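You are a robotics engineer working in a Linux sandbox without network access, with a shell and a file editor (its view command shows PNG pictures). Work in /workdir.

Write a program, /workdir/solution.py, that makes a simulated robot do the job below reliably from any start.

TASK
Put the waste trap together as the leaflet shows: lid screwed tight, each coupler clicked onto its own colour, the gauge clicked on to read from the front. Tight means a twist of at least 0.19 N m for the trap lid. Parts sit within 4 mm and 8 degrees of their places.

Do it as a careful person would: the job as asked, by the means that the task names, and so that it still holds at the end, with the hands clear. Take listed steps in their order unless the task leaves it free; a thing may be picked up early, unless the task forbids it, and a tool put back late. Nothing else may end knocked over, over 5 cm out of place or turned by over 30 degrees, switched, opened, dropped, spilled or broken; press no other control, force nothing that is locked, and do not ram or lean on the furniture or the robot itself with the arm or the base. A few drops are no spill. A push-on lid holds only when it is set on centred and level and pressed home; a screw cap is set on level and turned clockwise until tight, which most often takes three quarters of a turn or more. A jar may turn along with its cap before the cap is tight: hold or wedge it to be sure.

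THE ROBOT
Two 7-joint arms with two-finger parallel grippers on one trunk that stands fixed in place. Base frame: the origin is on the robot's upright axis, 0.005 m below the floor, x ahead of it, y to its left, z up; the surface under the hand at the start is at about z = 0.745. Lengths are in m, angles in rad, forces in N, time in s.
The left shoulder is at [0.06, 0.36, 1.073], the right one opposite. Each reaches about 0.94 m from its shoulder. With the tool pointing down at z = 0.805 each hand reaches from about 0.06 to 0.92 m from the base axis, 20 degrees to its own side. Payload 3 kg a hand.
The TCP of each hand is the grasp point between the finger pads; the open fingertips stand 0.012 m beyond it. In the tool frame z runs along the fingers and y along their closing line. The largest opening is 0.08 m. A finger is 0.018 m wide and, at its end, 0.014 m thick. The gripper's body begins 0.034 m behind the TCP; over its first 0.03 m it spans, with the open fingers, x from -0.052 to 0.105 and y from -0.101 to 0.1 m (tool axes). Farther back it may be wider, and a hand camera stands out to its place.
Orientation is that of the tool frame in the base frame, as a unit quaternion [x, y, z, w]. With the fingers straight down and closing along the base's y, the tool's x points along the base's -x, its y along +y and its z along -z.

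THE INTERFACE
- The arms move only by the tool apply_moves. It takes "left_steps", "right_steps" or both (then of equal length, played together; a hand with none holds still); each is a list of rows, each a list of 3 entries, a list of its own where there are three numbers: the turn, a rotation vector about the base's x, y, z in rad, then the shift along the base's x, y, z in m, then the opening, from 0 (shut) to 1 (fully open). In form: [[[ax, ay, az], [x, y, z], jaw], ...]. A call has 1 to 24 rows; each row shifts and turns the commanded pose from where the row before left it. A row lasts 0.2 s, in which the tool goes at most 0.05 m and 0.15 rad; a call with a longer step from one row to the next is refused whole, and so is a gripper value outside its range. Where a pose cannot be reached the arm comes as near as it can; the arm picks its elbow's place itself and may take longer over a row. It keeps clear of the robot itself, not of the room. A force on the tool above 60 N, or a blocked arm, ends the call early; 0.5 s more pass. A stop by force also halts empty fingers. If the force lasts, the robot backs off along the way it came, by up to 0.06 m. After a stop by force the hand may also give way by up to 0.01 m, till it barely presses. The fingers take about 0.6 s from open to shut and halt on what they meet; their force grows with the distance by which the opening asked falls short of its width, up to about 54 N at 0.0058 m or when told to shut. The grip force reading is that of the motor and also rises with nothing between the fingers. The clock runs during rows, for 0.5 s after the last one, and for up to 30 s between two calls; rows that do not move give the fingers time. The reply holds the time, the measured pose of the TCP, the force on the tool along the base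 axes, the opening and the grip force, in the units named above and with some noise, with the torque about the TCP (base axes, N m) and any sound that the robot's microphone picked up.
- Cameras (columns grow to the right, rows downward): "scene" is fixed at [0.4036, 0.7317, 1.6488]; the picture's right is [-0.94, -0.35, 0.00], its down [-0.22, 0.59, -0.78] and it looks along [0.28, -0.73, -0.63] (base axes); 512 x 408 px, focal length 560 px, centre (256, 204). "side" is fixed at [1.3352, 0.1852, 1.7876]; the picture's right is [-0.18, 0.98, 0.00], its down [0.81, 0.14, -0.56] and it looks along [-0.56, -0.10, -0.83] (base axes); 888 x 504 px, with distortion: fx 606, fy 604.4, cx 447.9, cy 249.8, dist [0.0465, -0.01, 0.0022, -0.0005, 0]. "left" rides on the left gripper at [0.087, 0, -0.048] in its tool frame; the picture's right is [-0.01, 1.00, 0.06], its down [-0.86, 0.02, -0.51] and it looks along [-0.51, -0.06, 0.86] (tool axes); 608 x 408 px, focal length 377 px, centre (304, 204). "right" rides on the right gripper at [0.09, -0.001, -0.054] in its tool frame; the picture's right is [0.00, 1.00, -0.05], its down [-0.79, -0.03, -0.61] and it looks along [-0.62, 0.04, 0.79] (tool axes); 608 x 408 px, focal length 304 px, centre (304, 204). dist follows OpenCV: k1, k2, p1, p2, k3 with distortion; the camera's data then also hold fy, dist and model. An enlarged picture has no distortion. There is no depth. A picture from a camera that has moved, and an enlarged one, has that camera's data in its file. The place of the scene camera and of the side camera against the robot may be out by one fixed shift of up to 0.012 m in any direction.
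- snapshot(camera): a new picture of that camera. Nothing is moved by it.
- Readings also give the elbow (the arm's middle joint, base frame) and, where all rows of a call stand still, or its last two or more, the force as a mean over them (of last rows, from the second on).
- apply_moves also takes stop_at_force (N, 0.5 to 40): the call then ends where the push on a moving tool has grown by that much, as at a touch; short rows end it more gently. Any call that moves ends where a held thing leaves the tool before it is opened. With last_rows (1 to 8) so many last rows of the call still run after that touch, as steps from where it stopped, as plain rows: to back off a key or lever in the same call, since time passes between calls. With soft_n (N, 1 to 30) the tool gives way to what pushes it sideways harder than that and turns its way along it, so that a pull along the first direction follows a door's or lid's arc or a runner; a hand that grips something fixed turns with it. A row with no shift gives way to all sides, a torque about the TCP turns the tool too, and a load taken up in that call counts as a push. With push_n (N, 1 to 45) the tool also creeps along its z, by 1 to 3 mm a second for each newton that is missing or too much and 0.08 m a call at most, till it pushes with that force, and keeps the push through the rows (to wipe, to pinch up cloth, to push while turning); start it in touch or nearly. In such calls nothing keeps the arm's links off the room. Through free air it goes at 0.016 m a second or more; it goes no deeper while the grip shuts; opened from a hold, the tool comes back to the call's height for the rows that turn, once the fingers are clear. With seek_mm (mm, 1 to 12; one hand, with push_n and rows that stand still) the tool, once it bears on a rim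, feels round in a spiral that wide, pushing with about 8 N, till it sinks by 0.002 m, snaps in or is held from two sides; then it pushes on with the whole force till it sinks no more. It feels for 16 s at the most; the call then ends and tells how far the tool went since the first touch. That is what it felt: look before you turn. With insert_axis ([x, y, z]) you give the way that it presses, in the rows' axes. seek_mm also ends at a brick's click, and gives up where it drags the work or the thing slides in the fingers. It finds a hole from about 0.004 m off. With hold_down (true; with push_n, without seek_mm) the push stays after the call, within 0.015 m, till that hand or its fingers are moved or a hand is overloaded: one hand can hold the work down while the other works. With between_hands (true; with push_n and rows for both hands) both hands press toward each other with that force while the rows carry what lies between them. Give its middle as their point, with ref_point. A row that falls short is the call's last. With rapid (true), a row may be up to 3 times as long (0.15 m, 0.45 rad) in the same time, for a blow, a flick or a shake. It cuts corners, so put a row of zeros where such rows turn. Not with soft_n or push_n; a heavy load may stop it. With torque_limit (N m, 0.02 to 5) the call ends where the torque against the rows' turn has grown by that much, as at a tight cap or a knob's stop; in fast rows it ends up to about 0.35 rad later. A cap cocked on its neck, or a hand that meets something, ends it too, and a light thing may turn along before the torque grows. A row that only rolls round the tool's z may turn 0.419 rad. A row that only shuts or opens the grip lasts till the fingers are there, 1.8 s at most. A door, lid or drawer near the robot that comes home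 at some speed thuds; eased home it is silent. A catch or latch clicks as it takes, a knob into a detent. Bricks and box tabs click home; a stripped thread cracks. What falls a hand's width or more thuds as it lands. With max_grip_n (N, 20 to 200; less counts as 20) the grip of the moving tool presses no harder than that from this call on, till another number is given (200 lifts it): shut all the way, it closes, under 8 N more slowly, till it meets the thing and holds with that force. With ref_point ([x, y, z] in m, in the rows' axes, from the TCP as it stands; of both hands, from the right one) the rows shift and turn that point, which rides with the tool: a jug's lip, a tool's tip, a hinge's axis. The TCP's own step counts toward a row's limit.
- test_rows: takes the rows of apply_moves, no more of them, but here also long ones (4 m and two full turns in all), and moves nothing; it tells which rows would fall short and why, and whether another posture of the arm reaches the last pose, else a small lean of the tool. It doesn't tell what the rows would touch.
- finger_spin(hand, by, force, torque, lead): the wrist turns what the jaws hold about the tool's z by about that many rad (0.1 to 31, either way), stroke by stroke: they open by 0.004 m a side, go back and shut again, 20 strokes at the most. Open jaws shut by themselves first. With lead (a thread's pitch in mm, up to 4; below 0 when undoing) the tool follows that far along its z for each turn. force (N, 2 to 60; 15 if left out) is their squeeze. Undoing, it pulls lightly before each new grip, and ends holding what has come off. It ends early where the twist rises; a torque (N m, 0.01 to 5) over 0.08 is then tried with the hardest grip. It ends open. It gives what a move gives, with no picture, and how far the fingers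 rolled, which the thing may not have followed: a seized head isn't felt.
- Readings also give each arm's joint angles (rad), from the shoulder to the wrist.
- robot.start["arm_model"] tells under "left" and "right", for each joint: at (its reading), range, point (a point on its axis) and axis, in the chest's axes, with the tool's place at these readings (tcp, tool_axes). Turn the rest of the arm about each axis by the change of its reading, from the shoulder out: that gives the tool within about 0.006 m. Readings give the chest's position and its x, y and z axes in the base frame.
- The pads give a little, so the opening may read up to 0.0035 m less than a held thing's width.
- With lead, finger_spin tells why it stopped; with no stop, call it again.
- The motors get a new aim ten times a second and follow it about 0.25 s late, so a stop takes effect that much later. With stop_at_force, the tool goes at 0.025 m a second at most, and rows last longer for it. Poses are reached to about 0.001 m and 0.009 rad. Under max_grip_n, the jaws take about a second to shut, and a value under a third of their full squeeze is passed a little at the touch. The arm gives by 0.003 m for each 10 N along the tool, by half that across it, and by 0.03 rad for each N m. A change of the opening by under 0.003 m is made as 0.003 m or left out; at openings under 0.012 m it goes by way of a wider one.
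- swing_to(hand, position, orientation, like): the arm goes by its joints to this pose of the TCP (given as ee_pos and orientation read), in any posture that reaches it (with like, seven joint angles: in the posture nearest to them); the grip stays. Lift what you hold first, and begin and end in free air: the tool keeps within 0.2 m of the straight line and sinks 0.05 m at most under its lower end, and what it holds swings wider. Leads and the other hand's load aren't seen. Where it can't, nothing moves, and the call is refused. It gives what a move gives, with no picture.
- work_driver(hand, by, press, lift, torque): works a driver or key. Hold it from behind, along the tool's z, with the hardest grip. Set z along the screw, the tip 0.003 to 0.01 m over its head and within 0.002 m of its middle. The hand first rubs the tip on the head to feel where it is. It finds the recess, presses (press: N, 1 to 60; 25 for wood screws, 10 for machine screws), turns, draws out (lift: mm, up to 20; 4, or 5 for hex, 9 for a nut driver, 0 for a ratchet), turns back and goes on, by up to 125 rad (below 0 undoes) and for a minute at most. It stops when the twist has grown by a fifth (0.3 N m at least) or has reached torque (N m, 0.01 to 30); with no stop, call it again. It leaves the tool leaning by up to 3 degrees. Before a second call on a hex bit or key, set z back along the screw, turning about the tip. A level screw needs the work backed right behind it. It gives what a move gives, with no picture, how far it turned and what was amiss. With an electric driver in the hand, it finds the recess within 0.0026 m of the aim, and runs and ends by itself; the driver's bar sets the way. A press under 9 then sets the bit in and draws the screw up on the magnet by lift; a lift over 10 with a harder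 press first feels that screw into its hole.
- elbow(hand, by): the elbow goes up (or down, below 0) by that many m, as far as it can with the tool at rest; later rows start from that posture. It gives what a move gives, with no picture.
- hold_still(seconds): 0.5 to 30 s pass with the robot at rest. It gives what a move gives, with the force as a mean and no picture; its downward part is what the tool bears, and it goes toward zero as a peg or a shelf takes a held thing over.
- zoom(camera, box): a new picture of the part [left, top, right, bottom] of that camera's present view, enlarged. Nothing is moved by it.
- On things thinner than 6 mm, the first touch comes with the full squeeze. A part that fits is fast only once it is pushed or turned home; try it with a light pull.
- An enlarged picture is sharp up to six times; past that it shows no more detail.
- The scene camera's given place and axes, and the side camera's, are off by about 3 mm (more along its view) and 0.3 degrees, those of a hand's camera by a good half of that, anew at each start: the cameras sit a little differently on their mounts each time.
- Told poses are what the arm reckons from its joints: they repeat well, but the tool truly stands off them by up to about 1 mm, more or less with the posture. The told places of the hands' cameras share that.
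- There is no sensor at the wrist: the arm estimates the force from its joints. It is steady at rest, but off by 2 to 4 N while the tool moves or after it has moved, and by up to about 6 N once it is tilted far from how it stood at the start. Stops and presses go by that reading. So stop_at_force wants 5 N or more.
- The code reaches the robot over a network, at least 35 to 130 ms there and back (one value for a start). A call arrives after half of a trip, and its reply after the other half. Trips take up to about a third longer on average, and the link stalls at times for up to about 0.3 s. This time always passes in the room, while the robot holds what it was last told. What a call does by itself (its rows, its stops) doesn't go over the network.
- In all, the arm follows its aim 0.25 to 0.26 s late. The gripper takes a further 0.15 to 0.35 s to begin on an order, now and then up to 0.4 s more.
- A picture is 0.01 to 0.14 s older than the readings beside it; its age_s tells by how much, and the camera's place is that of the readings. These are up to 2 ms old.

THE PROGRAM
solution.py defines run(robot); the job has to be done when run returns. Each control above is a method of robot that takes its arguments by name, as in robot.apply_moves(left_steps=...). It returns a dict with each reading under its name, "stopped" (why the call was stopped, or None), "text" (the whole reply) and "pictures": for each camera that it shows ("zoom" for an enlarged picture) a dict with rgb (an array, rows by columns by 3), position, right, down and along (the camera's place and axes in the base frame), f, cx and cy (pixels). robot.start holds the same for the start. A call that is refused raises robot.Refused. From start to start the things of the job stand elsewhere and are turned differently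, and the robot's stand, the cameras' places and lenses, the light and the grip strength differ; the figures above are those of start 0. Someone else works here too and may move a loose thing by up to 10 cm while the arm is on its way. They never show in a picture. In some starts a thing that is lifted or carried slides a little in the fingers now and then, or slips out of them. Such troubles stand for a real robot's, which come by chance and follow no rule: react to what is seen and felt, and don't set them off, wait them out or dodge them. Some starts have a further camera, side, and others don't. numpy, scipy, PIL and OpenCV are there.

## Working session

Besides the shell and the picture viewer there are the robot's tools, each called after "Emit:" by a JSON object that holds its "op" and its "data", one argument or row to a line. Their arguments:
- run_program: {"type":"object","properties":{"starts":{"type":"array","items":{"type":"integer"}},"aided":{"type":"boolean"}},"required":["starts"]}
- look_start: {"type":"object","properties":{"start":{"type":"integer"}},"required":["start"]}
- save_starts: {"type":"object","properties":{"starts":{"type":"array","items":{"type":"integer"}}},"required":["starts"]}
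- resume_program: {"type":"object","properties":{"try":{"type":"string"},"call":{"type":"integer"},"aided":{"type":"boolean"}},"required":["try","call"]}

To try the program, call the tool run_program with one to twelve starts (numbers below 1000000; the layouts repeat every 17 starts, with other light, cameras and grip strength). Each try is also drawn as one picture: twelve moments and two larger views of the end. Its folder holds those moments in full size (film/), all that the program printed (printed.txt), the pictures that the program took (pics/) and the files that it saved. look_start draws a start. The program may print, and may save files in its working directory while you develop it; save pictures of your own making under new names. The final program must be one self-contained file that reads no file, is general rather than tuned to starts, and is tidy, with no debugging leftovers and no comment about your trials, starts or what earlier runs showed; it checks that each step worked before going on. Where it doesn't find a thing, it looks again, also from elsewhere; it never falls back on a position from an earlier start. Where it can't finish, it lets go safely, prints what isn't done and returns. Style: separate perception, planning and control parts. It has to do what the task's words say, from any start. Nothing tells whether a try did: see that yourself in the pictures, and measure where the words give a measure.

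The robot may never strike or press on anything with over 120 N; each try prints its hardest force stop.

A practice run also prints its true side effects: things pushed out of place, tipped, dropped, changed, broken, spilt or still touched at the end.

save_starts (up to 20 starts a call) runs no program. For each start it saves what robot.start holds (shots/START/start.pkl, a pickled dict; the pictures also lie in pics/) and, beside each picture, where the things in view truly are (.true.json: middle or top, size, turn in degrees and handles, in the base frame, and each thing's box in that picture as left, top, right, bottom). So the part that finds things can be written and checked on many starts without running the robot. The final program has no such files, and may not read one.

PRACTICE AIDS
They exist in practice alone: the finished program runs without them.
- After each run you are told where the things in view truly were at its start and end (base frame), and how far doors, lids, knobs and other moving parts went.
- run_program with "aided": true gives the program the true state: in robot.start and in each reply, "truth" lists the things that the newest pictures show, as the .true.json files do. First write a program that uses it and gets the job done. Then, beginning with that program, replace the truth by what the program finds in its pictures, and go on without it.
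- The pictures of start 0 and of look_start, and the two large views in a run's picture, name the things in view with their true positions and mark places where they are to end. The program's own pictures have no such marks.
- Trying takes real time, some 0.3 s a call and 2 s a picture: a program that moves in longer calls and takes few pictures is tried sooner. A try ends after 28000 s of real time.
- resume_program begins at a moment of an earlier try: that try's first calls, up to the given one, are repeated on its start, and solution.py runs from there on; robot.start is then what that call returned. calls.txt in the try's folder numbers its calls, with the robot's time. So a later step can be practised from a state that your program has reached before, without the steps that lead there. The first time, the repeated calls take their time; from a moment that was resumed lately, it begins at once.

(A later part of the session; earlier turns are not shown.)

```bash
cd /workdir && cat dev/p5_planning.py dev/p6_control.py
```

```text
# ======================================================================================
# Planning: which arm takes a part, how the hand stands, and by which way it goes
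# ======================================================================================

SIDES = ("left", "right")
SHOULDERS = {"left": np.array([0.06, 0.36, 1.073]), "right": np.array([0.06, -0.36, 1.073])}
UPPER_ARM, FOREARM, WRIST_OFFSET, TOOL_LENGTH = 0.327, 0.392, 0.088, 0.207
STRETCH, LEAST_BEND = 0.713, -0.25
ROLL_MIDDLE, ROLL_PLAY = {"left": -0.785, "right": 0.785}, 2.7
HAND = [Block(22, 102, -60, -34), Block(32, 102, -125, -60), Block(12, 18, -88, -45, x=-40),
        Block(24, 22, -100, -38, x=90), Block(30, 20, -125, -75, x=60),
        Block(52, 72, -220, -120, y=-18)]
SPINS = np.linspace(0, 2 * np.pi, 36, False)
TILTS = np.linspace(-0.9, 0.9, 19)
TRAY_FLOOR, TRAY_RIM = 4 * MM, 13 * MM


def corner(first, second, opposite):
    """The angle of a triangle between two of its sides."""
    return np.arccos(np.clip((first ** 2 + second ** 2 - opposite ** 2) / (2 * first * second), -1, 1))


class Posture:
    """How an arm stands, elbow up, with its tool at a pose."""

    def __init__(self, side, pose):
        along, camera = pose[:3, 2], pose[:3, 0]
        flange = pose[:3, 3] - TOOL_LENGTH * along - SHOULDERS[side]
        inward = -unit(flange - (flange @ along) * along)
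        self.side, self.wrist = side, flange + WRIST_OFFSET * inward
        self.span = np.linalg.norm(self.wrist)
        self.bend = np.arccos(along @ self.wrist / self.span) - corner(FOREARM, self.span, UPPER_ARM)
        off_middle = wrap(np.arctan2(inward @ pose[:3, 1], inward @ camera) - ROLL_MIDDLE[side])
        self.roll = ROLL_MIDDLE[side] + off_middle
        possible = abs(off_middle) < ROLL_PLAY and self.bend > LEAST_BEND
        self.spare = STRETCH - self.span if possible else -np.inf

    @property
    def joints(self):
        mirror = -1 if self.side == "left" else 1
        shoulder = np.arccos(self.wrist[2] / self.span) - corner(UPPER_ARM, self.span, FOREARM)
        elbow = np.pi - corner(UPPER_ARM, FOREARM, self.span)
        return np.array([mirror * heading(self.wrist), shoulder - 0.255, 0, elbow + 0.467, 0,
                         self.bend - 0.212, -mirror * self.roll])


def bearing(side, point):
    return heading(point - SHOULDERS[side])


def nearest_side(point):
    return min(SIDES, key=lambda side: np.linalg.norm(point - SHOULDERS[side]))


def wound_yaw(side, pose):
    """The tool's yaw, counted so that the way between two yaws avoids the wrist's stop."""
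    about = bearing(side, pose[:3, 3]) + Posture(side, pose).roll
    return about + wrap(heading(pose[:3, 1]) - np.pi / 2 - about)


def within_reach(side, pose):
    """The pose, drawn toward the shoulder as far as the arm needs."""
    for _ in range(3):
        spare = Posture(side, pose).spare
        if -np.inf < spare < 0:
            pose = shifted(pose, (spare - MM) * unit((pose[:3, 3] - SHOULDERS[side]) * [1, 1, 0]))
    return pose


class Hand:
    """The room that a hand takes at one opening."""

    def __init__(self, width):
        blocks = HAND + finger_blocks(width)
        self.shape = Shape(blocks)
        self.bounds = np.array([block.bounds for block in blocks], np.float32)
        self.corners = np.array([list(itertools.product(*bounds.T)) for bounds in self.bounds])

    def gaps(self, pose, points):
        """How near the points come to the hand's body, and to its fingers."""
        points = apply(inverse(pose), points).T.astype(np.float32)
        beyond = points - np.clip(points, self.bounds[:, 0, :, None], self.bounds[:, 1, :, None])
        gaps = np.sqrt((beyond ** 2).sum(1).min(1, initial=1.0))
        return gaps[:len(HAND)].min(), gaps[len(HAND):].min()

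    def lowest(self, pose):
        """The height of the lowest point of the hand's body, and of its fingers."""
        heights = apply(pose, self.corners)[..., 2].min(1)
        return heights[:len(HAND)].min(), heights[len(HAND):].min()


class Room:
    """What the hand has to keep clear of."""

    def __init__(self, bodies, table):
        self.points = np.vstack([np.empty((0, 3))] + [body.cloud for body in bodies])
        self.table, self.tree = table, cKDTree(self.points[:, :2])

    def around(self, point):
        return self.points[self.tree.query_ball_point(point[:2], 0.17)]

    @cached_property
    def skyline(self):
        """For each centimetre of the table, the height of what stands there or close by."""
        heights = np.full((200, 200), self.table + TRAY_RIM)
        np.maximum.at(heights, self.cells(self.points), self.points[:, 2])
        return cv2.dilate(heights, np.ones((5, 5)))

    @staticmethod
    def cells(points):
        return tuple(np.clip(100 * points[:, :2] + [0, 100], 0, 199).astype(int).T)

    def headroom(self, points):
        return (points[:, 2] - self.skyline[self.cells(points)]).min()


def route(side, start, goal, bulk, room, margin):
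    """Waypoints up, over everything and to above the goal, for these points in the tool frame."""
    swing = wound_yaw(side, goal) - wound_yaw(side, start)
    rest = rotvec_of(turn(-UP * swing) @ goal[:3, :3] @ start[:3, :3].T)
    shift = goal[:3, 3] - start[:3, 3]
    count = 1 + int(max(np.hypot(swing, np.linalg.norm(rest)) / 0.13, np.linalg.norm(shift) / 0.035))
    path = [within_reach(side, pose_of(turn(UP * swing * share) @ turn(rest * share) @ start[:3, :3],
                                       start[:3, 3] + shift * share))
            for share in np.linspace(0, 1, count + 1)]
    level = max(pose[2, 3] - room.headroom(apply(pose, bulk)) for pose in path) + margin
    return [shifted(pose, UP * max(0.0, level - pose[2, 3])) for pose in path]


def viewing_pose(camera, rotation, point, distance, aside=0.0):
    """The tool pose from which its camera has the point at this distance and this far aside."""
    return pose_of(rotation, point - rotation @ apply(camera, [aside, 0, distance]))


def poses_around(side, camera, point, room, count):
    """Tool poses for views of a point from sides that differ as much as the arm allows."""
    bulk, poses = Hand(0.08).shape.cloud, []
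    for index, (roll, tilt) in enumerate(itertools.product(np.linspace(-1.6, 1.6, 9), (-0.35, 0, 0.3))):
        rotation = tool_rotation(bearing(side, point) + roll, tilt)
        pose = viewing_pose(camera, rotation, point, 0.2, 0.06 * (-1) ** index)
        pose = shifted(pose, UP * max(0.0, 0.02 - room.headroom(apply(pose, bulk))))
        if Posture(side, pose).spare > 0:
            poses.append(pose)
    chosen = poses[:1]
    while 0 < len(chosen) < min(count, len(poses)):
        chosen.append(max(poses, key=lambda pose: min(np.linalg.norm(pose - other) for other in chosen)))
    return sorted(chosen, key=lambda pose: wound_yaw(side, pose))


def opening_for(part, scale):
    return min(0.08, (part.girth * scale + 20) * MM)


def grip_on(part, scale, tilt, spin):
    """A tool pose in the part's frame."""
    height = part.tips * scale + 11 * np.cos(tilt) + 9 * abs(np.sin(tilt))
    return pose_of(tool_rotation(spin, tilt), UP * height * MM)


def pose_costs(side, poses, part, body, room):
    """How awkward each tool pose is for holding a body: infinite where it cannot be taken."""
    hand, others, own = Hand(opening_for(part, body.scale)), room.around(body.middle), body.cloud
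    costs = np.full(len(poses), np.inf)
    for index, pose in enumerate(poses):
        posture = Posture(side, pose)
        spare, roll = posture.spare, posture.roll
        if spare < 0 or abs(pose[2, 1]) > 0.2:
            continue
        (body_gap, finger_gap), (body_low, finger_low) = hand.gaps(pose, others), hand.lowest(pose)
        gap = min(body_gap, body_low - room.table - TRAY_RIM, 2 * hand.gaps(pose, own)[0],
                  3.5 * finger_gap, 3.5 * (finger_low - room.table))
        if gap > 2 * MM:
            costs[index] = (2 * max(0.0, 1 - gap / 0.015) ** 2 + 0.3 * max(0.0, 1 - spare / 0.015)
                            + 2 * (1 + pose[2, 2]) + 0.3 * max(0.0, -pose[2, 0]) + 0.01 * abs(roll))
    return costs


def grip_costs(side, part, body, room):
    """The cost of each grip on a body, by tilt and by spin."""
    poses = [body.pose @ grip_on(part, body.scale, tilt, spin) for tilt in TILTS for spin in SPINS]
    squareness = np.maximum(0, 1 - np.abs(TILTS[:, None]) / 0.3) ** 2
    return pose_costs(side, poses, part, body, room).reshape(len(TILTS), -1) + part.catches * squareness


@dataclass
class Transfer:
    """One arm takes a part with this grip and brings it to its seat or to a stopover."""
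    cost: float = np.inf
    side: str = ""
    tilt: float = 0.0
    spin: float = 0.0
    stopover: np.ndarray = None


def cheapest(transfers):
    return min(transfers, key=lambda transfer: transfer.cost, default=Transfer())


def join(side, taking, putting, keyed):
    """The best grip for both ends of a way."""
    costs = taking + (putting if keyed else putting.min(1, keepdims=True))
    tilt, spin = np.unravel_index(costs.argmin(), costs.shape)
    return Transfer(costs[tilt, spin], side, TILTS[tilt], SPINS[spin])


def plan_direct(part, body, seat, room):
    return cheapest(join(side, grip_costs(side, part, body, room),
                         grip_costs(side, part, body.at(seat), room), part.keyed) for side in SIDES)


def plan_relay(part, body, seat, room, spots):
    """The first leg of the best way that leads over one of the spots, for a new grip there."""
    taking = {side: grip_costs(side, part, body, room) for side in SIDES}
    putting = {side: grip_costs(side, part, body.at(seat), room) for side in SIDES}
    transfers = []
    for spot in spots:
        there = {side: grip_costs(side, part, body.at(standing(spot)), room) for side in SIDES}
        for index, yaw in enumerate(SPINS):
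            turned = {side: np.roll(there[side], -index, axis=1) for side in SIDES}
            first = cheapest(join(side, taking[side], turned[side], True) for side in SIDES)
            second = cheapest(join(side, turned[side], putting[side], part.keyed) for side in SIDES)
            transfers.append(replace(first, cost=first.cost + second.cost, stopover=standing(spot, yaw)))
    return cheapest(transfers)


def plan_put(side, part, load, seat, room):
    """The seat, turned as suits the hand best where the part allows; load is in the tool frame."""
    seats = [seat @ standing(np.zeros(3), spin) for spin in (SPINS[:1] if part.keyed else SPINS)]
    costs = pose_costs(side, [each @ inverse(load.pose) for each in seats], part, load.at(seat), room)
    return seats[costs.argmin()] if np.isfinite(costs.min()) else None


def plan_stroke(part, lid, room):
    """The arm and grip that can turn the lid farthest clockwise, and by how much."""
    best, longest, step = Transfer(), 0.0, SPINS[1]
    for side in SIDES:
        costs = grip_costs(side, part, lid, room)
        for tilt, spin in zip(*np.nonzero(np.isfinite(costs))):
            ahead = np.append(costs[tilt, spin - np.arange(25)], np.inf)
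            length = (np.isinf(ahead).argmax() - 1) * step
            cost = 4 * ahead[np.isfinite(ahead)].mean() + 2 / (length + 0.01)
            if length > 0 and cost < best.cost:
                best, longest = Transfer(cost, side, TILTS[tilt], SPINS[spin]), length
    return best, longest


def spots_between(points, level):
    """Places among the points, those that both arms reach best first."""
    hull = cv2.convexHull(np.array(points, np.float32)[:, :2].copy())
    spots = [np.array([x, y, level])
             for x, y in itertools.product(*(np.arange(low, high, 0.015) for low, high in WORK_AREA))
             if cv2.pointPolygonTest(hull, (x, y), True) > -0.04]
    return sorted(spots, key=lambda spot: max(np.linalg.norm(spot - SHOULDERS[side]) for side in SIDES))


# ======================================================================================
# Control: moves, grips and pictures of one arm
# ======================================================================================

COMPLIANCE = 0.55 * MM
TOUCH_FORCE = 7.0


class Link:
    """The calls to the robot, with its newest readings and the sounds that it has heard."""

    def __init__(self, robot):
        self.robot, self.readings, self.sounds = robot, robot.start, []

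    def call(self, control, **arguments):
        try:
            reply = getattr(self.robot, control)(**arguments)
        except self.robot.Refused as refusal:
            raise Trouble(f"{control} was refused: {refusal}") from refusal
        if "left_ee_pos" in reply:
            self.readings = reply
        self.sounds += [line for line in reply["text"].splitlines() if line.startswith("heard")]
        return reply


class Arm:
    def __init__(self, link, side):
        self.link, self.side, self.mount = link, side, Mount()
        self.camera = inverse(self.pose) @ View(link.readings["pictures"][side], self.mount).told
        self.aim = self.pose[:3, 3]
        self.jaw, self.tare, self.bumps = 1.0, 0.0, 0
        self.load, self.load_width, self.slipped = None, 0.0, False

    def reading(self, name):
        return self.link.readings[f"{self.side}_{name}"]

    @property
    def pose(self):
        return pose_of(Rotation.from_quat(self.reading("orientation")).as_matrix(),
                       self.reading("ee_pos"))

    @property
    def width(self):
        return self.reading("width")

    @property
    def push(self):
        return self.reading("contact_force")[2] - self.tare

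    @property
    def twist(self):
        return self.reading("moment")[2]

    @property
    def held(self):
        return self.load.at(self.pose @ self.load.pose)

    @property
    def bulk(self):
        return np.vstack([Hand(self.width).shape.cloud] + ([self.load.cloud] if self.load else []))

    def play(self, steps, **options):
        """Plays (turn, shift) steps, and tells why they were cut short, if they were."""
        for first in range(0, len(steps), 24):
            rows = [[list(map(float, rotvec)), list(map(float, shift)), self.jaw]
                    for rotvec, shift in steps[first:first + 24]]
            reply = self.link.call("apply_moves", **{f"{self.side}_steps": rows}, **options)
            self.aim = self.aim + np.sum([row[1] for row in rows], axis=0)
            if reply["stopped"] or "out of reach" in reply["text"]:
                strain = self.push * COMPLIANCE if self.push > TOUCH_FORCE else 0.0
                self.aim = self.pose[:3, 3] - UP * strain
            self.mind_load(reply)
            if reply["stopped"]:
                return reply["stopped"]
        return None

    def mind_load(self, reply):
        if self.load and not self.slipped:
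            self.slipped = "left the tool" in reply["text"] or self.width < self.load_width - 8 * MM
            if self.slipped:
                raise Trouble("it slipped out of the fingers")

    def follow(self, poses, pace=0.04, turn_pace=0.14, **options):
        steps = []
        for last, pose in zip([self.pose] + poses, poses):
            rotvec, shift = rotvec_of(pose[:3, :3] @ last[:3, :3].T), pose[:3, 3] - last[:3, 3]
            count = 1 + int(max(np.linalg.norm(rotvec) / turn_pace, np.linalg.norm(shift) / pace,
                                -shift[2] / 0.02))
            steps += [(rotvec / count, shift / count)] * count
        return self.play(steps + [np.zeros((2, 3))], **options)

    def move(self, poses, **options):
        """A move through free air."""
        stopped = self.follow(poses, **options)
        self.bumps += bool(stopped)
        if stopped and self.bumps > 1:
            raise Hopeless(f"the {self.side} arm keeps meeting something")
        if stopped or np.linalg.norm(self.pose[:3, 3] - poses[-1][:3, 3]) > 0.01:
            raise Trouble(stopped or "the arm fell short")
        self.aim = self.pose[:3, 3]

    def swing(self, goal):
        reply = self.link.call("swing_to", hand=self.side, position=goal[:3, 3].tolist(),
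                               orientation=Rotation.from_matrix(goal[:3, :3]).as_quat().tolist(),
                               like=Posture(self.side, goal).joints.tolist())
        self.aim = self.pose[:3, 3]
        self.mind_load(reply)
        if reply["stopped"]:
            raise Trouble(reply["stopped"])

    def travel(self, goal, room):
        """Goes over everything to the goal: by the joints where a straight way may twist the arm."""
        goal = within_reach(self.side, goal)
        path = route(self.side, self.pose, goal, self.bulk, room, 0.015)
        joints = np.array([Posture(self.side, pose).joints for pose in path])
        if joints[:, 1].min() < 0.15 or abs(self.reading("joint angles")[0] - joints[0, 0]) > 0.9:
            path = route(self.side, self.pose, goal, self.bulk, room, 0.06)
            if path[0][2, 3] > self.pose[2, 3] + MM:
                self.move(path[:1])
            self.swing(path[-1])
            path = []
        if path or self.pose[2, 3] > goal[2, 3] + 2 * MM:
            self.move(path + [goal])

    def hover(self, goal, room):
        """Travels to the goal, or to as far above it as it takes to stay over everything."""
        goal = within_reach(self.side, goal)
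        self.travel(shifted(goal, UP * max(0.0, 0.015 - room.headroom(apply(goal, self.bulk)))), room)

    def rise(self, height):
        self.move([shifted(self.pose, UP * height)], pace=0.02)

    def lower(self, goal):
        """Goes down slowly and stops at a touch; tells how far above the goal that was."""
        self.tare, self.aim = self.tare + self.push, self.pose[:3, 3]
        self.follow([goal], pace=3 * MM, stop_at_force=TOUCH_FORCE)
        return self.pose[2, 3] - goal[2, 3]

    def press(self, force):
        """Bears down, aiming toward the shoulder by as much as the arm bends away from it."""
        way = -UP - 0.23 * unit((self.pose[:3, 3] - SHOULDERS[self.side]) * [1, 1, 0])
        depth = np.clip((force - self.push) * COMPLIANCE, -9 * MM, 9 * MM)
        self.follow([shifted(self.pose, depth * way)], pace=3 * MM)

    def seek(self):
        """Feels round for the opening that the load rests beside."""
        self.play([np.zeros((2, 3))] * 2, push_n=10, seek_mm=3, insert_axis=[0.0, 0.0, -1.0])
        self.aim = self.pose[:3, 3] - UP * max(0.0, self.push) * COMPLIANCE

    def feel_down(self, goal, slack):
        """Lowers the load, feeling for the way past each rim; tells whether it got near the goal."""
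        gap = self.lower(goal)
        for _ in range(2):
            if gap > slack:
                self.seek()
                self.relax()
                gap = self.lower(shifted(self.pose, UP * (goal[2, 3] - self.pose[2, 3])))
        self.relax()
        return gap <= slack

    def rock(self, angle):
        """Bears down and rocks from one finger to the other, which peels off a caught pad."""
        self.press(15)
        self.follow([turned_about(self.pose, each * self.pose[:3, 0], self.pose[:3, 3])
                     for each in (angle, -angle, 0)], turn_pace=0.08)
        self.relax()

    def relax(self):
        """Takes back the part of the aim that only strains the arm."""
        strain = self.pose[:3, 3] - self.aim
        if np.linalg.norm(strain) > 1.5 * MM:
            self.follow([shifted(self.pose, strain)], pace=0.01)

    def open(self, width):
        self.jaw, self.load = min(1.0, float(width) / 0.08), None
        self.play([np.zeros((2, 3))])

    def release(self):
        if self.jaw == 0:
            self.relax()
            self.open(self.width + 0.014)

    def close(self, squeeze):
        self.jaw = 0.0
        self.play([np.zeros((2, 3))] * 2, max_grip_n=squeeze)

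    def carry(self, body):
        """Takes note that the fingers, which centre what they grip, now hold this body."""
        in_hand = inverse(self.pose) @ body.pose
        self.load = body.at(shifted(in_hand, [0, -in_hand[1, 3], 0]))
        self.load_width, self.slipped = self.width, False

    def view_of(self, picture, blockers):
        return View(picture, self.mount, [Body(Shape(finger_blocks(self.width)), self.pose), *blockers])

    def snapshot(self, blockers=()):
        return self.view_of(self.link.call("snapshot", camera=self.side)["pictures"][self.side], blockers)

    def zoom(self, body, blockers=()):
        """An enlarged picture of where the body should be."""
        lens = View(self.link.robot.start["pictures"][self.side], self.mount)
        lens.told = self.pose @ self.camera
        pixels = np.clip(lens.project(body.cloud), 0, lens.size)
        span = np.ptp(pixels, axis=0) + 0.03 / lens.pixel_size(body.middle)
        half = lens.size / 2 * np.clip((span / lens.size).max(), 0.2, 1.0)
        middle = np.clip((pixels.min(0) + pixels.max(0)) / 2, half, lens.size - half)
        box = np.round([*(middle - half), *(middle + half)]).astype(int).tolist()
        return self.view_of(self.link.call("zoom", camera=self.side, box=box)["pictures"]["zoom"], blockers)
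```

```bash
cd /workdir && cat dev/p7_job.py
```

```text
# ======================================================================================
# The job: keeping track of the parts, and the leaflet's steps
# ======================================================================================

TABLE_GUESS = 0.74
OVERVIEWS = [(0.54, (0.16, 0.48)), (0.66, (0.03, 0.33, 0.6)), (0.45, (0.1, 0.42))]
SURE = 0.45


class Scene:
    """Where the parts are, and the looks that keep this knowledge true."""

    def __init__(self, arms):
        self.arms, self.bodies, self.mounted = arms, {}, []
        self.table, self.scale, self.first_places = TABLE_GUESS, 1.0, []

    def others(self, *names):
        return [body for name, body in self.bodies.items() if name not in names]

    def room(self, *names):
        return Room(self.others(*names), self.table)

    def seat(self, part, above=0.0):
        """The part's pose on its base, or this many nominal mm above that."""
        base, (x, z) = self.bodies[part.base], part.seat
        return standing(base.world(np.array([x, 0, z + above]) * MM), yaw_of(base.pose))

    def is_on_seat(self, part, body):
        """Whether the body stands on the part's seat, fastened or not."""
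        off = inverse(self.seat(part)) @ body.pose
        return (np.linalg.norm(off[:2, 3]) < part.play * MM and lean_of(off) < 0.14
                and abs(off[2, 3]) < (part.play + part.short * bool(part.fastening)) * MM)

    def park(self, arm):
        home = pose_of(tool_rotation(0.0), [0.5, 1.4 * SHOULDERS[arm.side][1], 1.1])
        if np.linalg.norm(arm.pose[:3, 3] - home[:3, 3]) > 0.06:
            arm.travel(home, self.room())

    def use(self, side):
        """The arm of this side, with the other one out of its way."""
        self.park(self.arms[SIDES[1 - SIDES.index(side)]])
        return self.arms[side]

    def overviews(self, x, ys, blockers=()):
        views = []
        for side in SIDES:
            arm = self.use(side)
            for y in np.copysign(ys, SHOULDERS[side][1]):
                arm.travel(pose_of(tool_rotation(0.0), [x, y, 1.1]), self.room())
                views.append(arm.snapshot(blockers))
        return views

    def attitudes(self, name, lean=0.0):
        """A part at rest with this lean, in each heading that looks different."""
        body = Body(SHAPES[name], pose_of(turn([0, lean, 0]), np.zeros(3)), self.scale)
        level = self.table + TRAY_FLOOR * {"holder": 0, "ball": 2}.get(name, 1)
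        level -= min(0.0, body.cloud[:, 2].min())
        count = 24 if lean else body.shape.headings
        span = np.pi / 2 if name == "jar" and not lean else 2 * np.pi
        yaws = -np.pi / 2 + span * ((np.arange(count) + 0.5) / count - 0.5)
        return [body.at(standing(UP * level, yaw) @ body.pose) for yaw in yaws]

    def views_around(self, arm, name, body, count):
        views = []
        for pose in poses_around(arm.side, arm.camera, body.middle, self.room(), count):
            arm.travel(shifted(pose, UP * max(0.0, self.table + 0.15 - pose[2, 3])), self.room())
            views.append(self.close_view(arm, name, replace(body, scale=1.3 * body.scale)))
        return views

    def calibrate(self, side, name):
        arm, body = self.use(side), self.bodies[name]
        views = self.views_around(arm, name, body, 6)
        found = calibrate(body, views, arm.mount)
        arm.mount.calibrated = found.quality > SURE
        if not arm.mount.calibrated:
            arm.mount.error = np.eye(4)
        return found

    def measure_kit(self, views):
        """Finds the table's height and the kit's scale on a part that is easy to tell."""
        for name in ("filter", "lid"):
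            found = find(self.attitudes(name), views, slack=0.01, growth=0.05)
            if found.quality > SURE:
                self.bodies[name] = found.body
                found = self.calibrate(nearest_side(found.body.middle), name)
                del self.bodies[name]
            if found.quality > SURE:
                self.bodies[name] = found.body
                self.table, self.scale = found.body.pose[2, 3] - TRAY_FLOOR, found.body.scale
                return True
        return False

    def survey(self):
        missing, views = ["filter", "lid", "ball", "jar", "gauge", "basket", "holder",
                          "red coupler", "white coupler"], []
        for x, ys in OVERVIEWS:
            views += self.overviews(x, ys)
            if self.bodies or self.measure_kit(views):
                for name in [name for name in missing if name not in self.bodies]:
                    found = find(self.attitudes(name), views, self.others())
                    if found.quality > SURE:
                        self.bodies[name] = found.body
            missing = [name for name in missing if name not in self.bodies]
            if not missing:
                break
        else:
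            raise Trouble(f"not found: {', '.join(missing)}")
        for side, arm in self.arms.items():
            for name in sorted(("filter", "lid", "gauge", "red coupler"), key=lambda name: np.linalg.norm(
                    self.bodies[name].middle - SHOULDERS[side])):
                if not arm.mount.calibrated:
                    self.calibrate(side, name)
        for name, body in self.bodies.items():
            self.update(name, refined(body, views).body.pose)
        self.first_places = [body.middle for body in self.others()]

    def with_riders(self, name):
        """The part and all that are mounted on it."""
        return [name] + [rider for part in self.mounted if part.base == name
                         for rider in self.with_riders(part.name)]

    def update(self, name, pose):
        """Notes a part's new pose; those whose height follows from the table's keep to it."""
        if name == "holder":
            pose = shifted(pose, UP * (self.table - pose[2, 3]))
        change = pose @ np.linalg.inv(self.bodies[name].pose)
        for each in self.with_riders(name):
            self.bodies[each] = self.bodies[each].at(change @ self.bodies[each].pose)

    def close_view(self, arm, name, body):
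        blockers = [] if body.shape is SHAPES["filter top"] else self.others(name)
        return arm.zoom(body, blockers + ([arm.held] if arm.load else []))

    def look(self, arm, name, views, looks="", **slack):
        """Adds a view of a part to the views, and finds from all of them just where it stands."""
        body = replace(self.bodies[name], shape=SHAPES[looks or name])
        view = self.close_view(arm, name, body)
        if views and not sightings_of(body, [view]):
            return
        views.append(view)
        found = refined(body, views, **slack)
        if min(found.presence, judge(found.body, [view]).presence / 0.7) < SURE:
            raise Trouble(f"the {name} is not where it was expected")
        self.update(name, found.body.pose)

    def look_at_load(self, arm):
        """Finds how the part sits in the fingers."""
        held, pose = arm.held, arm.pose
        views = [arm.zoom(held)]
        frame = pose_of(np.column_stack([np.cross(pose[:3, 1], UP), pose[:3, 1], UP]), pose[:3, 3])
        yaw = 0.02 * (held.shape.headings > 1)
        still = fit(held, views, Freedom(np.array([0.6 * MM, 0.3 * MM, 0.4 * MM, 0.004, 0.006, yaw, 0]), frame))
        slid = fit(held, views, Freedom(np.array([3 * MM, 0.3 * MM, 4 * MM, 0.004, 0.08, yaw, 0]), frame), 800)
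        found = slid if slid.quality > still.quality + 0.08 else still
        if found.presence < 0.8 * SURE:
            raise Trouble("it does not sit in the fingers as expected")
        arm.load = found.body.at(inverse(pose) @ found.body.pose)

    def glances(self, name):
        """Two wide views of where a part was last."""
        point = self.bodies[name].middle
        arm, views = self.use(nearest_side(point)), []
        for aside in (0.09, -0.09):
            rotation = tool_rotation(bearing(arm.side, point))
            arm.hover(viewing_pose(arm.camera, rotation, point, 0.36, aside), self.room())
            views.append(arm.snapshot([arm.held] if arm.load else []))
        return views

    def inspect(self, name, guess):
        """Looks from several sides whether a part is about where it is guessed, level or not."""
        views = self.views_around(self.use(nearest_side(guess.middle)), name, guess, 4)
        found = refined(guess, views, shift=5 * MM, rise=4 * MM)
        if name not in ("ball", "holder"):
            leaning = refined(found.body, views, rise=3 * MM, lean=0.15)
            found = leaning if leaning.quality > found.quality + 0.08 else found
        if found.presence > SURE:
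            self.update(name, found.body.pose)
        return found.presence > SURE

    def relocate(self, name):
        """Finds a part again: around its last place first, then all over the table."""
        taken = self.others(*self.with_riders(name))
        for viewpoints in [None] + OVERVIEWS:
            views = self.overviews(*viewpoints) if viewpoints else self.glances(name)
            for view in views:
                view.blockers += taken
            finds = [refined(self.bodies[name], views)]
            if finds[0].quality < 1.3 * SURE:
                finds += [find(self.attitudes(name, lean), views, taken)
                          for lean in np.radians([0] + TOPPLED_LEANS.get(name, []))]
            for found in sorted(finds, key=lambda each: -each.quality):
                if found.quality > 0.7 * SURE and self.inspect(name, found.body):
                    return
        raise Hopeless(f"the {name} is not to be found")

    def free_spots(self, radius):
        views, room, spots = self.overviews(*OVERVIEWS[0]), self.room(), []
        for spot in spots_between(self.first_places, self.table + TRAY_FLOOR):
            apart = all(np.linalg.norm(spot - other) > 0.05 for other in spots)
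            if apart and room.tree.query(spot[:2])[0] > radius + 0.025 and is_bare(spot, radius + 0.008, views):
                spots.append(spot)
        return spots[:8]


THREAD_PITCH = 2.7 * MM
HOLD_DOWN = 18.0
TIGHT = 0.3


class Job:
    """The leaflet's steps, each with its check and with the way back from what can go wrong."""

    def __init__(self, robot):
        self.link = Link(robot)
        self.arms = {side: Arm(self.link, side) for side in SIDES}
        self.scene = Scene(self.arms)
        self.fastened, self.presses, self.taken_from = set(), Counter(), None

    def plan(self, part):
        scene = self.scene
        body, seat, room = scene.bodies[part.name], scene.seat(part, part.short), scene.room(part.name)
        transfer = plan_direct(part, body, seat, room)
        if transfer.cost > 1.2:
            relay = plan_relay(part, body, seat, room, scene.free_spots(body.shape.radius * body.scale))
            if relay.cost + 0.5 < transfer.cost:
                transfer = relay
        if np.isinf(transfer.cost):
            raise Hopeless(f"no arm can bring the {part.name} to its place")
        return transfer

    def take(self, part, transfer):
        """Grips a part and gives the arm, or None if a close look calls for a new plan."""
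        scene, name, views = self.scene, part.name, []
        arm, body = scene.use(transfer.side), scene.bodies[name]
        grip = grip_on(part, body.scale, transfer.tilt, transfer.spin)
        arm.open(opening_for(part, body.scale))
        planned = body.pose @ grip
        arm.hover(shifted(planned, UP * 0.08 + 0.045 * planned[:3, 1]), scene.room())
        scene.look(arm, name, views)
        grasp = scene.bodies[name].pose @ grip
        if np.linalg.norm(rotvec_of(grasp[:3, :3] @ planned[:3, :3].T)) > 0.12:
            return None
        over_top = body.cloud[:, 2].max() + 0.01 - Hand(arm.width).lowest(grasp)[1]
        arm.travel(shifted(grasp, UP * over_top), scene.room())
        scene.look(arm, name, views)
        if arm.lower(scene.bodies[name].pose @ grip) > 3 * MM:
            raise Trouble("the fingers met something")
        scene.look(arm, name, views)
        arm.close(part.squeeze)
        if abs(arm.width - part.girth * MM * body.scale) > 5 * MM:
            raise Trouble("the fingers did not close on it")
        self.taken_from = scene.bodies[name].pose
        arm.carry(scene.bodies.pop(name))
        return arm

    def let_go(self, arm, name):
        if arm.load:
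            fall = (arm.held.pose[2, 3] - self.scene.table - TRAY_FLOOR) * arm.slipped
            self.scene.bodies[name] = arm.held.at(shifted(arm.held.pose, -UP * fall))
        arm.release()
        if name == "lid" and not arm.slipped:
            self.peel_off_lid(arm)
        arm.slipped = False
        arm.rise(0.05)

    def peel_off_lid(self, arm):
        """Makes sure that neither of the opened fingers is caught on the lid's wall."""
        for angle in (0.08, 0.16, -0.16, 0.2, -0.2):
            lid = self.scene.bodies["lid"]
            found = refined(lid, [self.scene.close_view(arm, "lid", lid)], shift=5 * MM, lean=0.05)
            aside = abs(apply(inverse(arm.pose), found.body.middle)[1])
            if found.presence < SURE or arm.width / 2 - aside > lid.shape.radius * lid.scale + 3 * MM:
                return
            arm.rock(angle)
        raise Hopeless("a finger is caught on the lid")

    def set_down(self, arm, part, place):
        goal = place @ inverse(arm.load.pose)
        arm.travel(shifted(goal, UP * max(0.03, arm.pose[2, 3] - goal[2, 3])), self.scene.room())
        with suppress(Trouble):
            self.scene.look_at_load(arm)
        goal = place @ inverse(arm.load.pose)
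        arm.move([shifted(goal, UP * (arm.pose[2, 3] - goal[2, 3]))])
        arm.lower(shifted(goal, -UP * 0.01))
        self.let_go(arm, part.name)

    def insert(self, arm, part):
        scene, views = self.scene, []
        base = "holder" if part.base == "jar" else part.base
        seat = plan_put(arm.side, part, arm.load, scene.seat(part, part.short), scene.room())
        if seat is None:
            raise Trouble("the arm cannot bring it to its place as it is held")
        if part.name == "lid":
            seat = shifted(seat, (scene.bodies["basket"].middle - seat[:3, 3]) * [0.6, 0.6, 0])
        spin = inverse(scene.seat(part, part.short)) @ seat

        def goal(above):
            return scene.seat(part, above) @ spin @ inverse(arm.load.pose)

        for aside in (0.05, -0.05):
            pose = goal(part.entry + 40)
            arm.hover(shifted(pose, aside * pose[:3, 1]), scene.room())
            scene.look(arm, base, views)
        for _ in range(2):
            arm.travel(goal(part.entry + 14), scene.room())
            scene.look(arm, base, views)
            scene.look_at_load(arm)
            arm.move([goal(part.entry + 4)], pace=0.01)
            self.link.sounds.clear()
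            if arm.feel_down(goal(part.short - 4), 7 * MM):
                return
        raise Trouble("it does not go in")

    def click(self, arm, part):
        self.presses[part.name] += 1
        if self.presses[part.name] > 3:
            raise Hopeless(f"the {part.name} does not click")
        for force in range(12, 54, 5):
            arm.press(force)
            if any("snap" in sound or "click" in sound for sound in self.link.sounds):
                return self.fastened.add(part.name)
        raise Trouble("it did not click")

    def twist_lid(self, arm, angle, **options):
        """Turns the gripped lid clockwise about its axis; tells whether that was cut short."""
        axis, pose = self.scene.bodies["lid"].middle, arm.pose
        angles = np.linspace(0, angle, 2 + int(angle / 0.065))[1:]
        stopped = arm.follow([shifted(turned_about(pose, -UP * each, axis), -UP * THREAD_PITCH * each / 2 / np.pi)
                              for each in angles], **options)
        self.scene.update("lid", arm.pose @ inverse(pose) @ self.scene.bodies["lid"].pose)
        return stopped

    def stroke(self, arm, length):
        """Turns the lid, bearing down so that the holder stays; tells the twist at the end."""
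        end = wound_yaw(arm.side, arm.pose) - length
        for _ in range(12):
            left = wound_yaw(arm.side, arm.pose) - end
            if left < 0.1:
                break
            arm.press(HOLD_DOWN)
            idle = arm.twist
            stopped = self.twist_lid(arm, min(left, 1.4), torque_limit=TIGHT)
            if stopped or arm.twist - idle > TIGHT:
                arm.press(HOLD_DOWN)
                idle = arm.twist if stopped else idle
                for _ in range(6):
                    if arm.twist - idle < 1.7 * TIGHT:
                        self.twist_lid(arm, 0.015)
                if arm.twist - idle > TIGHT:
                    loaded = arm.twist
                    arm.release()
                    return loaded - arm.twist
        return 0.0

    def screw(self, part):
        scene, turned = self.scene, 0.0
        while turned < 10 * np.pi:
            lid = scene.bodies["lid"]
            scene.update("lid", standing(lid.pose[:3, 3], yaw_of(lid.pose)))
            transfer, length = plan_stroke(part, scene.bodies["lid"], scene.room("lid"))
            if not length:
                raise Hopeless("no arm can turn the lid")
            arm, views = scene.use(transfer.side), []
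            grip = grip_on(part, lid.scale, transfer.tilt, transfer.spin)
            grasp = scene.bodies["lid"].pose @ grip
            arm.open(0.08)
            for aside in (0.05, 0.0):
                arm.hover(shifted(grasp, aside * grasp[:3, 1]), scene.room())
                scene.look(arm, "lid", views, rise=3 * MM)
            if arm.lower(scene.bodies["lid"].pose @ grip) > 3 * MM:
                raise Trouble("the fingers met something")
            arm.close(part.squeeze)
            twist = self.stroke(arm, length)
            self.let_go(arm, "lid")
            turned += length
            if twist > TIGHT:
                print(f"The lid is tight with {twist:.2f} N m.")
                return self.fastened.add("lid")
        raise Hopeless("the lid does not get tight")

    def bring(self, part):
        """Takes a part to its seat, or to a stopover on the way there."""
        transfer = self.plan(part)
        arm = self.take(part, transfer)
        if arm and transfer.stopover is not None:
            self.set_down(arm, part, transfer.stopover)
            self.scene.look(arm, part.name, [])
        elif arm:
            self.insert(arm, part)
            if part.fastening == "click" and abs(transfer.tilt) < 0.75:
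                self.click(arm, part)
            self.let_go(arm, part.name)
            if not part.fastening:
                self.scene.update(part.name, self.scene.seat(part))

    def fasten(self, part):
        """Screws or clicks home a part that stands on its seat."""
        if part.fastening == "screw":
            return self.screw(part)
        body = self.scene.bodies[part.name]
        arm = self.take(part, plan_direct(part, body, body.pose, self.scene.room(part.name)))
        if not arm:
            raise Trouble("it stands turned")
        self.link.sounds.clear()
        self.click(arm, part)
        self.let_go(arm, part.name)

    def check(self, part):
        scene, views = self.scene, []
        point = scene.bodies[part.name].middle
        arm = min(self.arms.values(), key=lambda each: np.linalg.norm(each.pose[:3, 3] - point))
        slack = dict(shift=max(3, part.play / 2) * MM, rise=3 * MM)
        scene.look(arm, part.name, views, part.looks, **slack)
        arm.hover(shifted(arm.pose, 0.05 * arm.pose[:3, 1]), scene.room())
        scene.look(arm, part.name, views, part.looks, **slack)
        off = inverse(scene.seat(part)) @ scene.bodies[part.name].pose
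        if np.linalg.norm(off[:3, 3]) > part.play * MM or part.keyed and abs(yaw_of(off)) > 0.12:
            raise Trouble("it does not sit right")
        if not part.fastening:
            scene.update(part.name, scene.seat(part) @ standing(off[:3, 3] * [0.7, 0.7, 0]))

    def free_hands(self, part):
        """Lets go of the part: where it is if it rests there, else back where it came from."""
        for arm in self.arms.values():
            if arm.load and not arm.slipped and not self.scene.is_on_seat(part, arm.held):
                arm.relax()
                self.set_down(arm, part, self.taken_from)
            elif arm.jaw == 0:
                self.let_go(arm, part.name)

    def recover(self, part):
        """Frees the hands and finds out how things stand now."""
        scene = self.scene
        self.free_hands(part)
        scene.relocate("holder")
        body, seat = scene.bodies[part.name], scene.seat(part, part.short / 2 * bool(part.fastening))
        if np.linalg.norm((body.pose - seat)[:2, 3]) < 0.06:
            seated = Body(SHAPES[part.looks or part.name], standing(seat[:3, 3], yaw_of(body.pose)), body.scale)
            if scene.inspect(part.name, seated):
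                return
        scene.relocate(part.name)

    def mount(self, part):
        scene, troubled = self.scene, False
        for _ in range(12):
            try:
                if troubled:
                    self.recover(part)
                troubled = False
                if part.name not in self.fastened and not scene.is_on_seat(part, scene.bodies[part.name]):
                    self.bring(part)
                if part.name in self.fastened or scene.is_on_seat(part, scene.bodies[part.name]):
                    if part.fastening and part.name not in self.fastened:
                        self.fasten(part)
                    self.check(part)
                    return scene.mounted.append(part)
            except Hopeless:
                raise
            except Trouble as trouble:
                print(f"{part.name}: {trouble}")
                troubled = True
        raise Hopeless(f"the {part.name} would not go on")

    def finish(self):
        """Leaves the hands empty and clear of the work, and tells how far the job got."""
        undone = LEAFLET[len(self.scene.mounted):]
        for part in undone[:1] * 2:
            with suppress(Trouble):
                self.free_hands(part)
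        for arm in self.arms.values():
            with suppress(Trouble):
                self.scene.park(arm)
        print(f"Not done: {', '.join(part.name for part in undone)}." if undone else
              "The waste trap is together.")


def run(robot):
    job = Job(robot)
    try:
        job.scene.survey()
        for part in LEAFLET:
            job.mount(part)
    except Trouble as trouble:
        print(f"Stopped: {trouble}")
    finally:
        job.finish()
```

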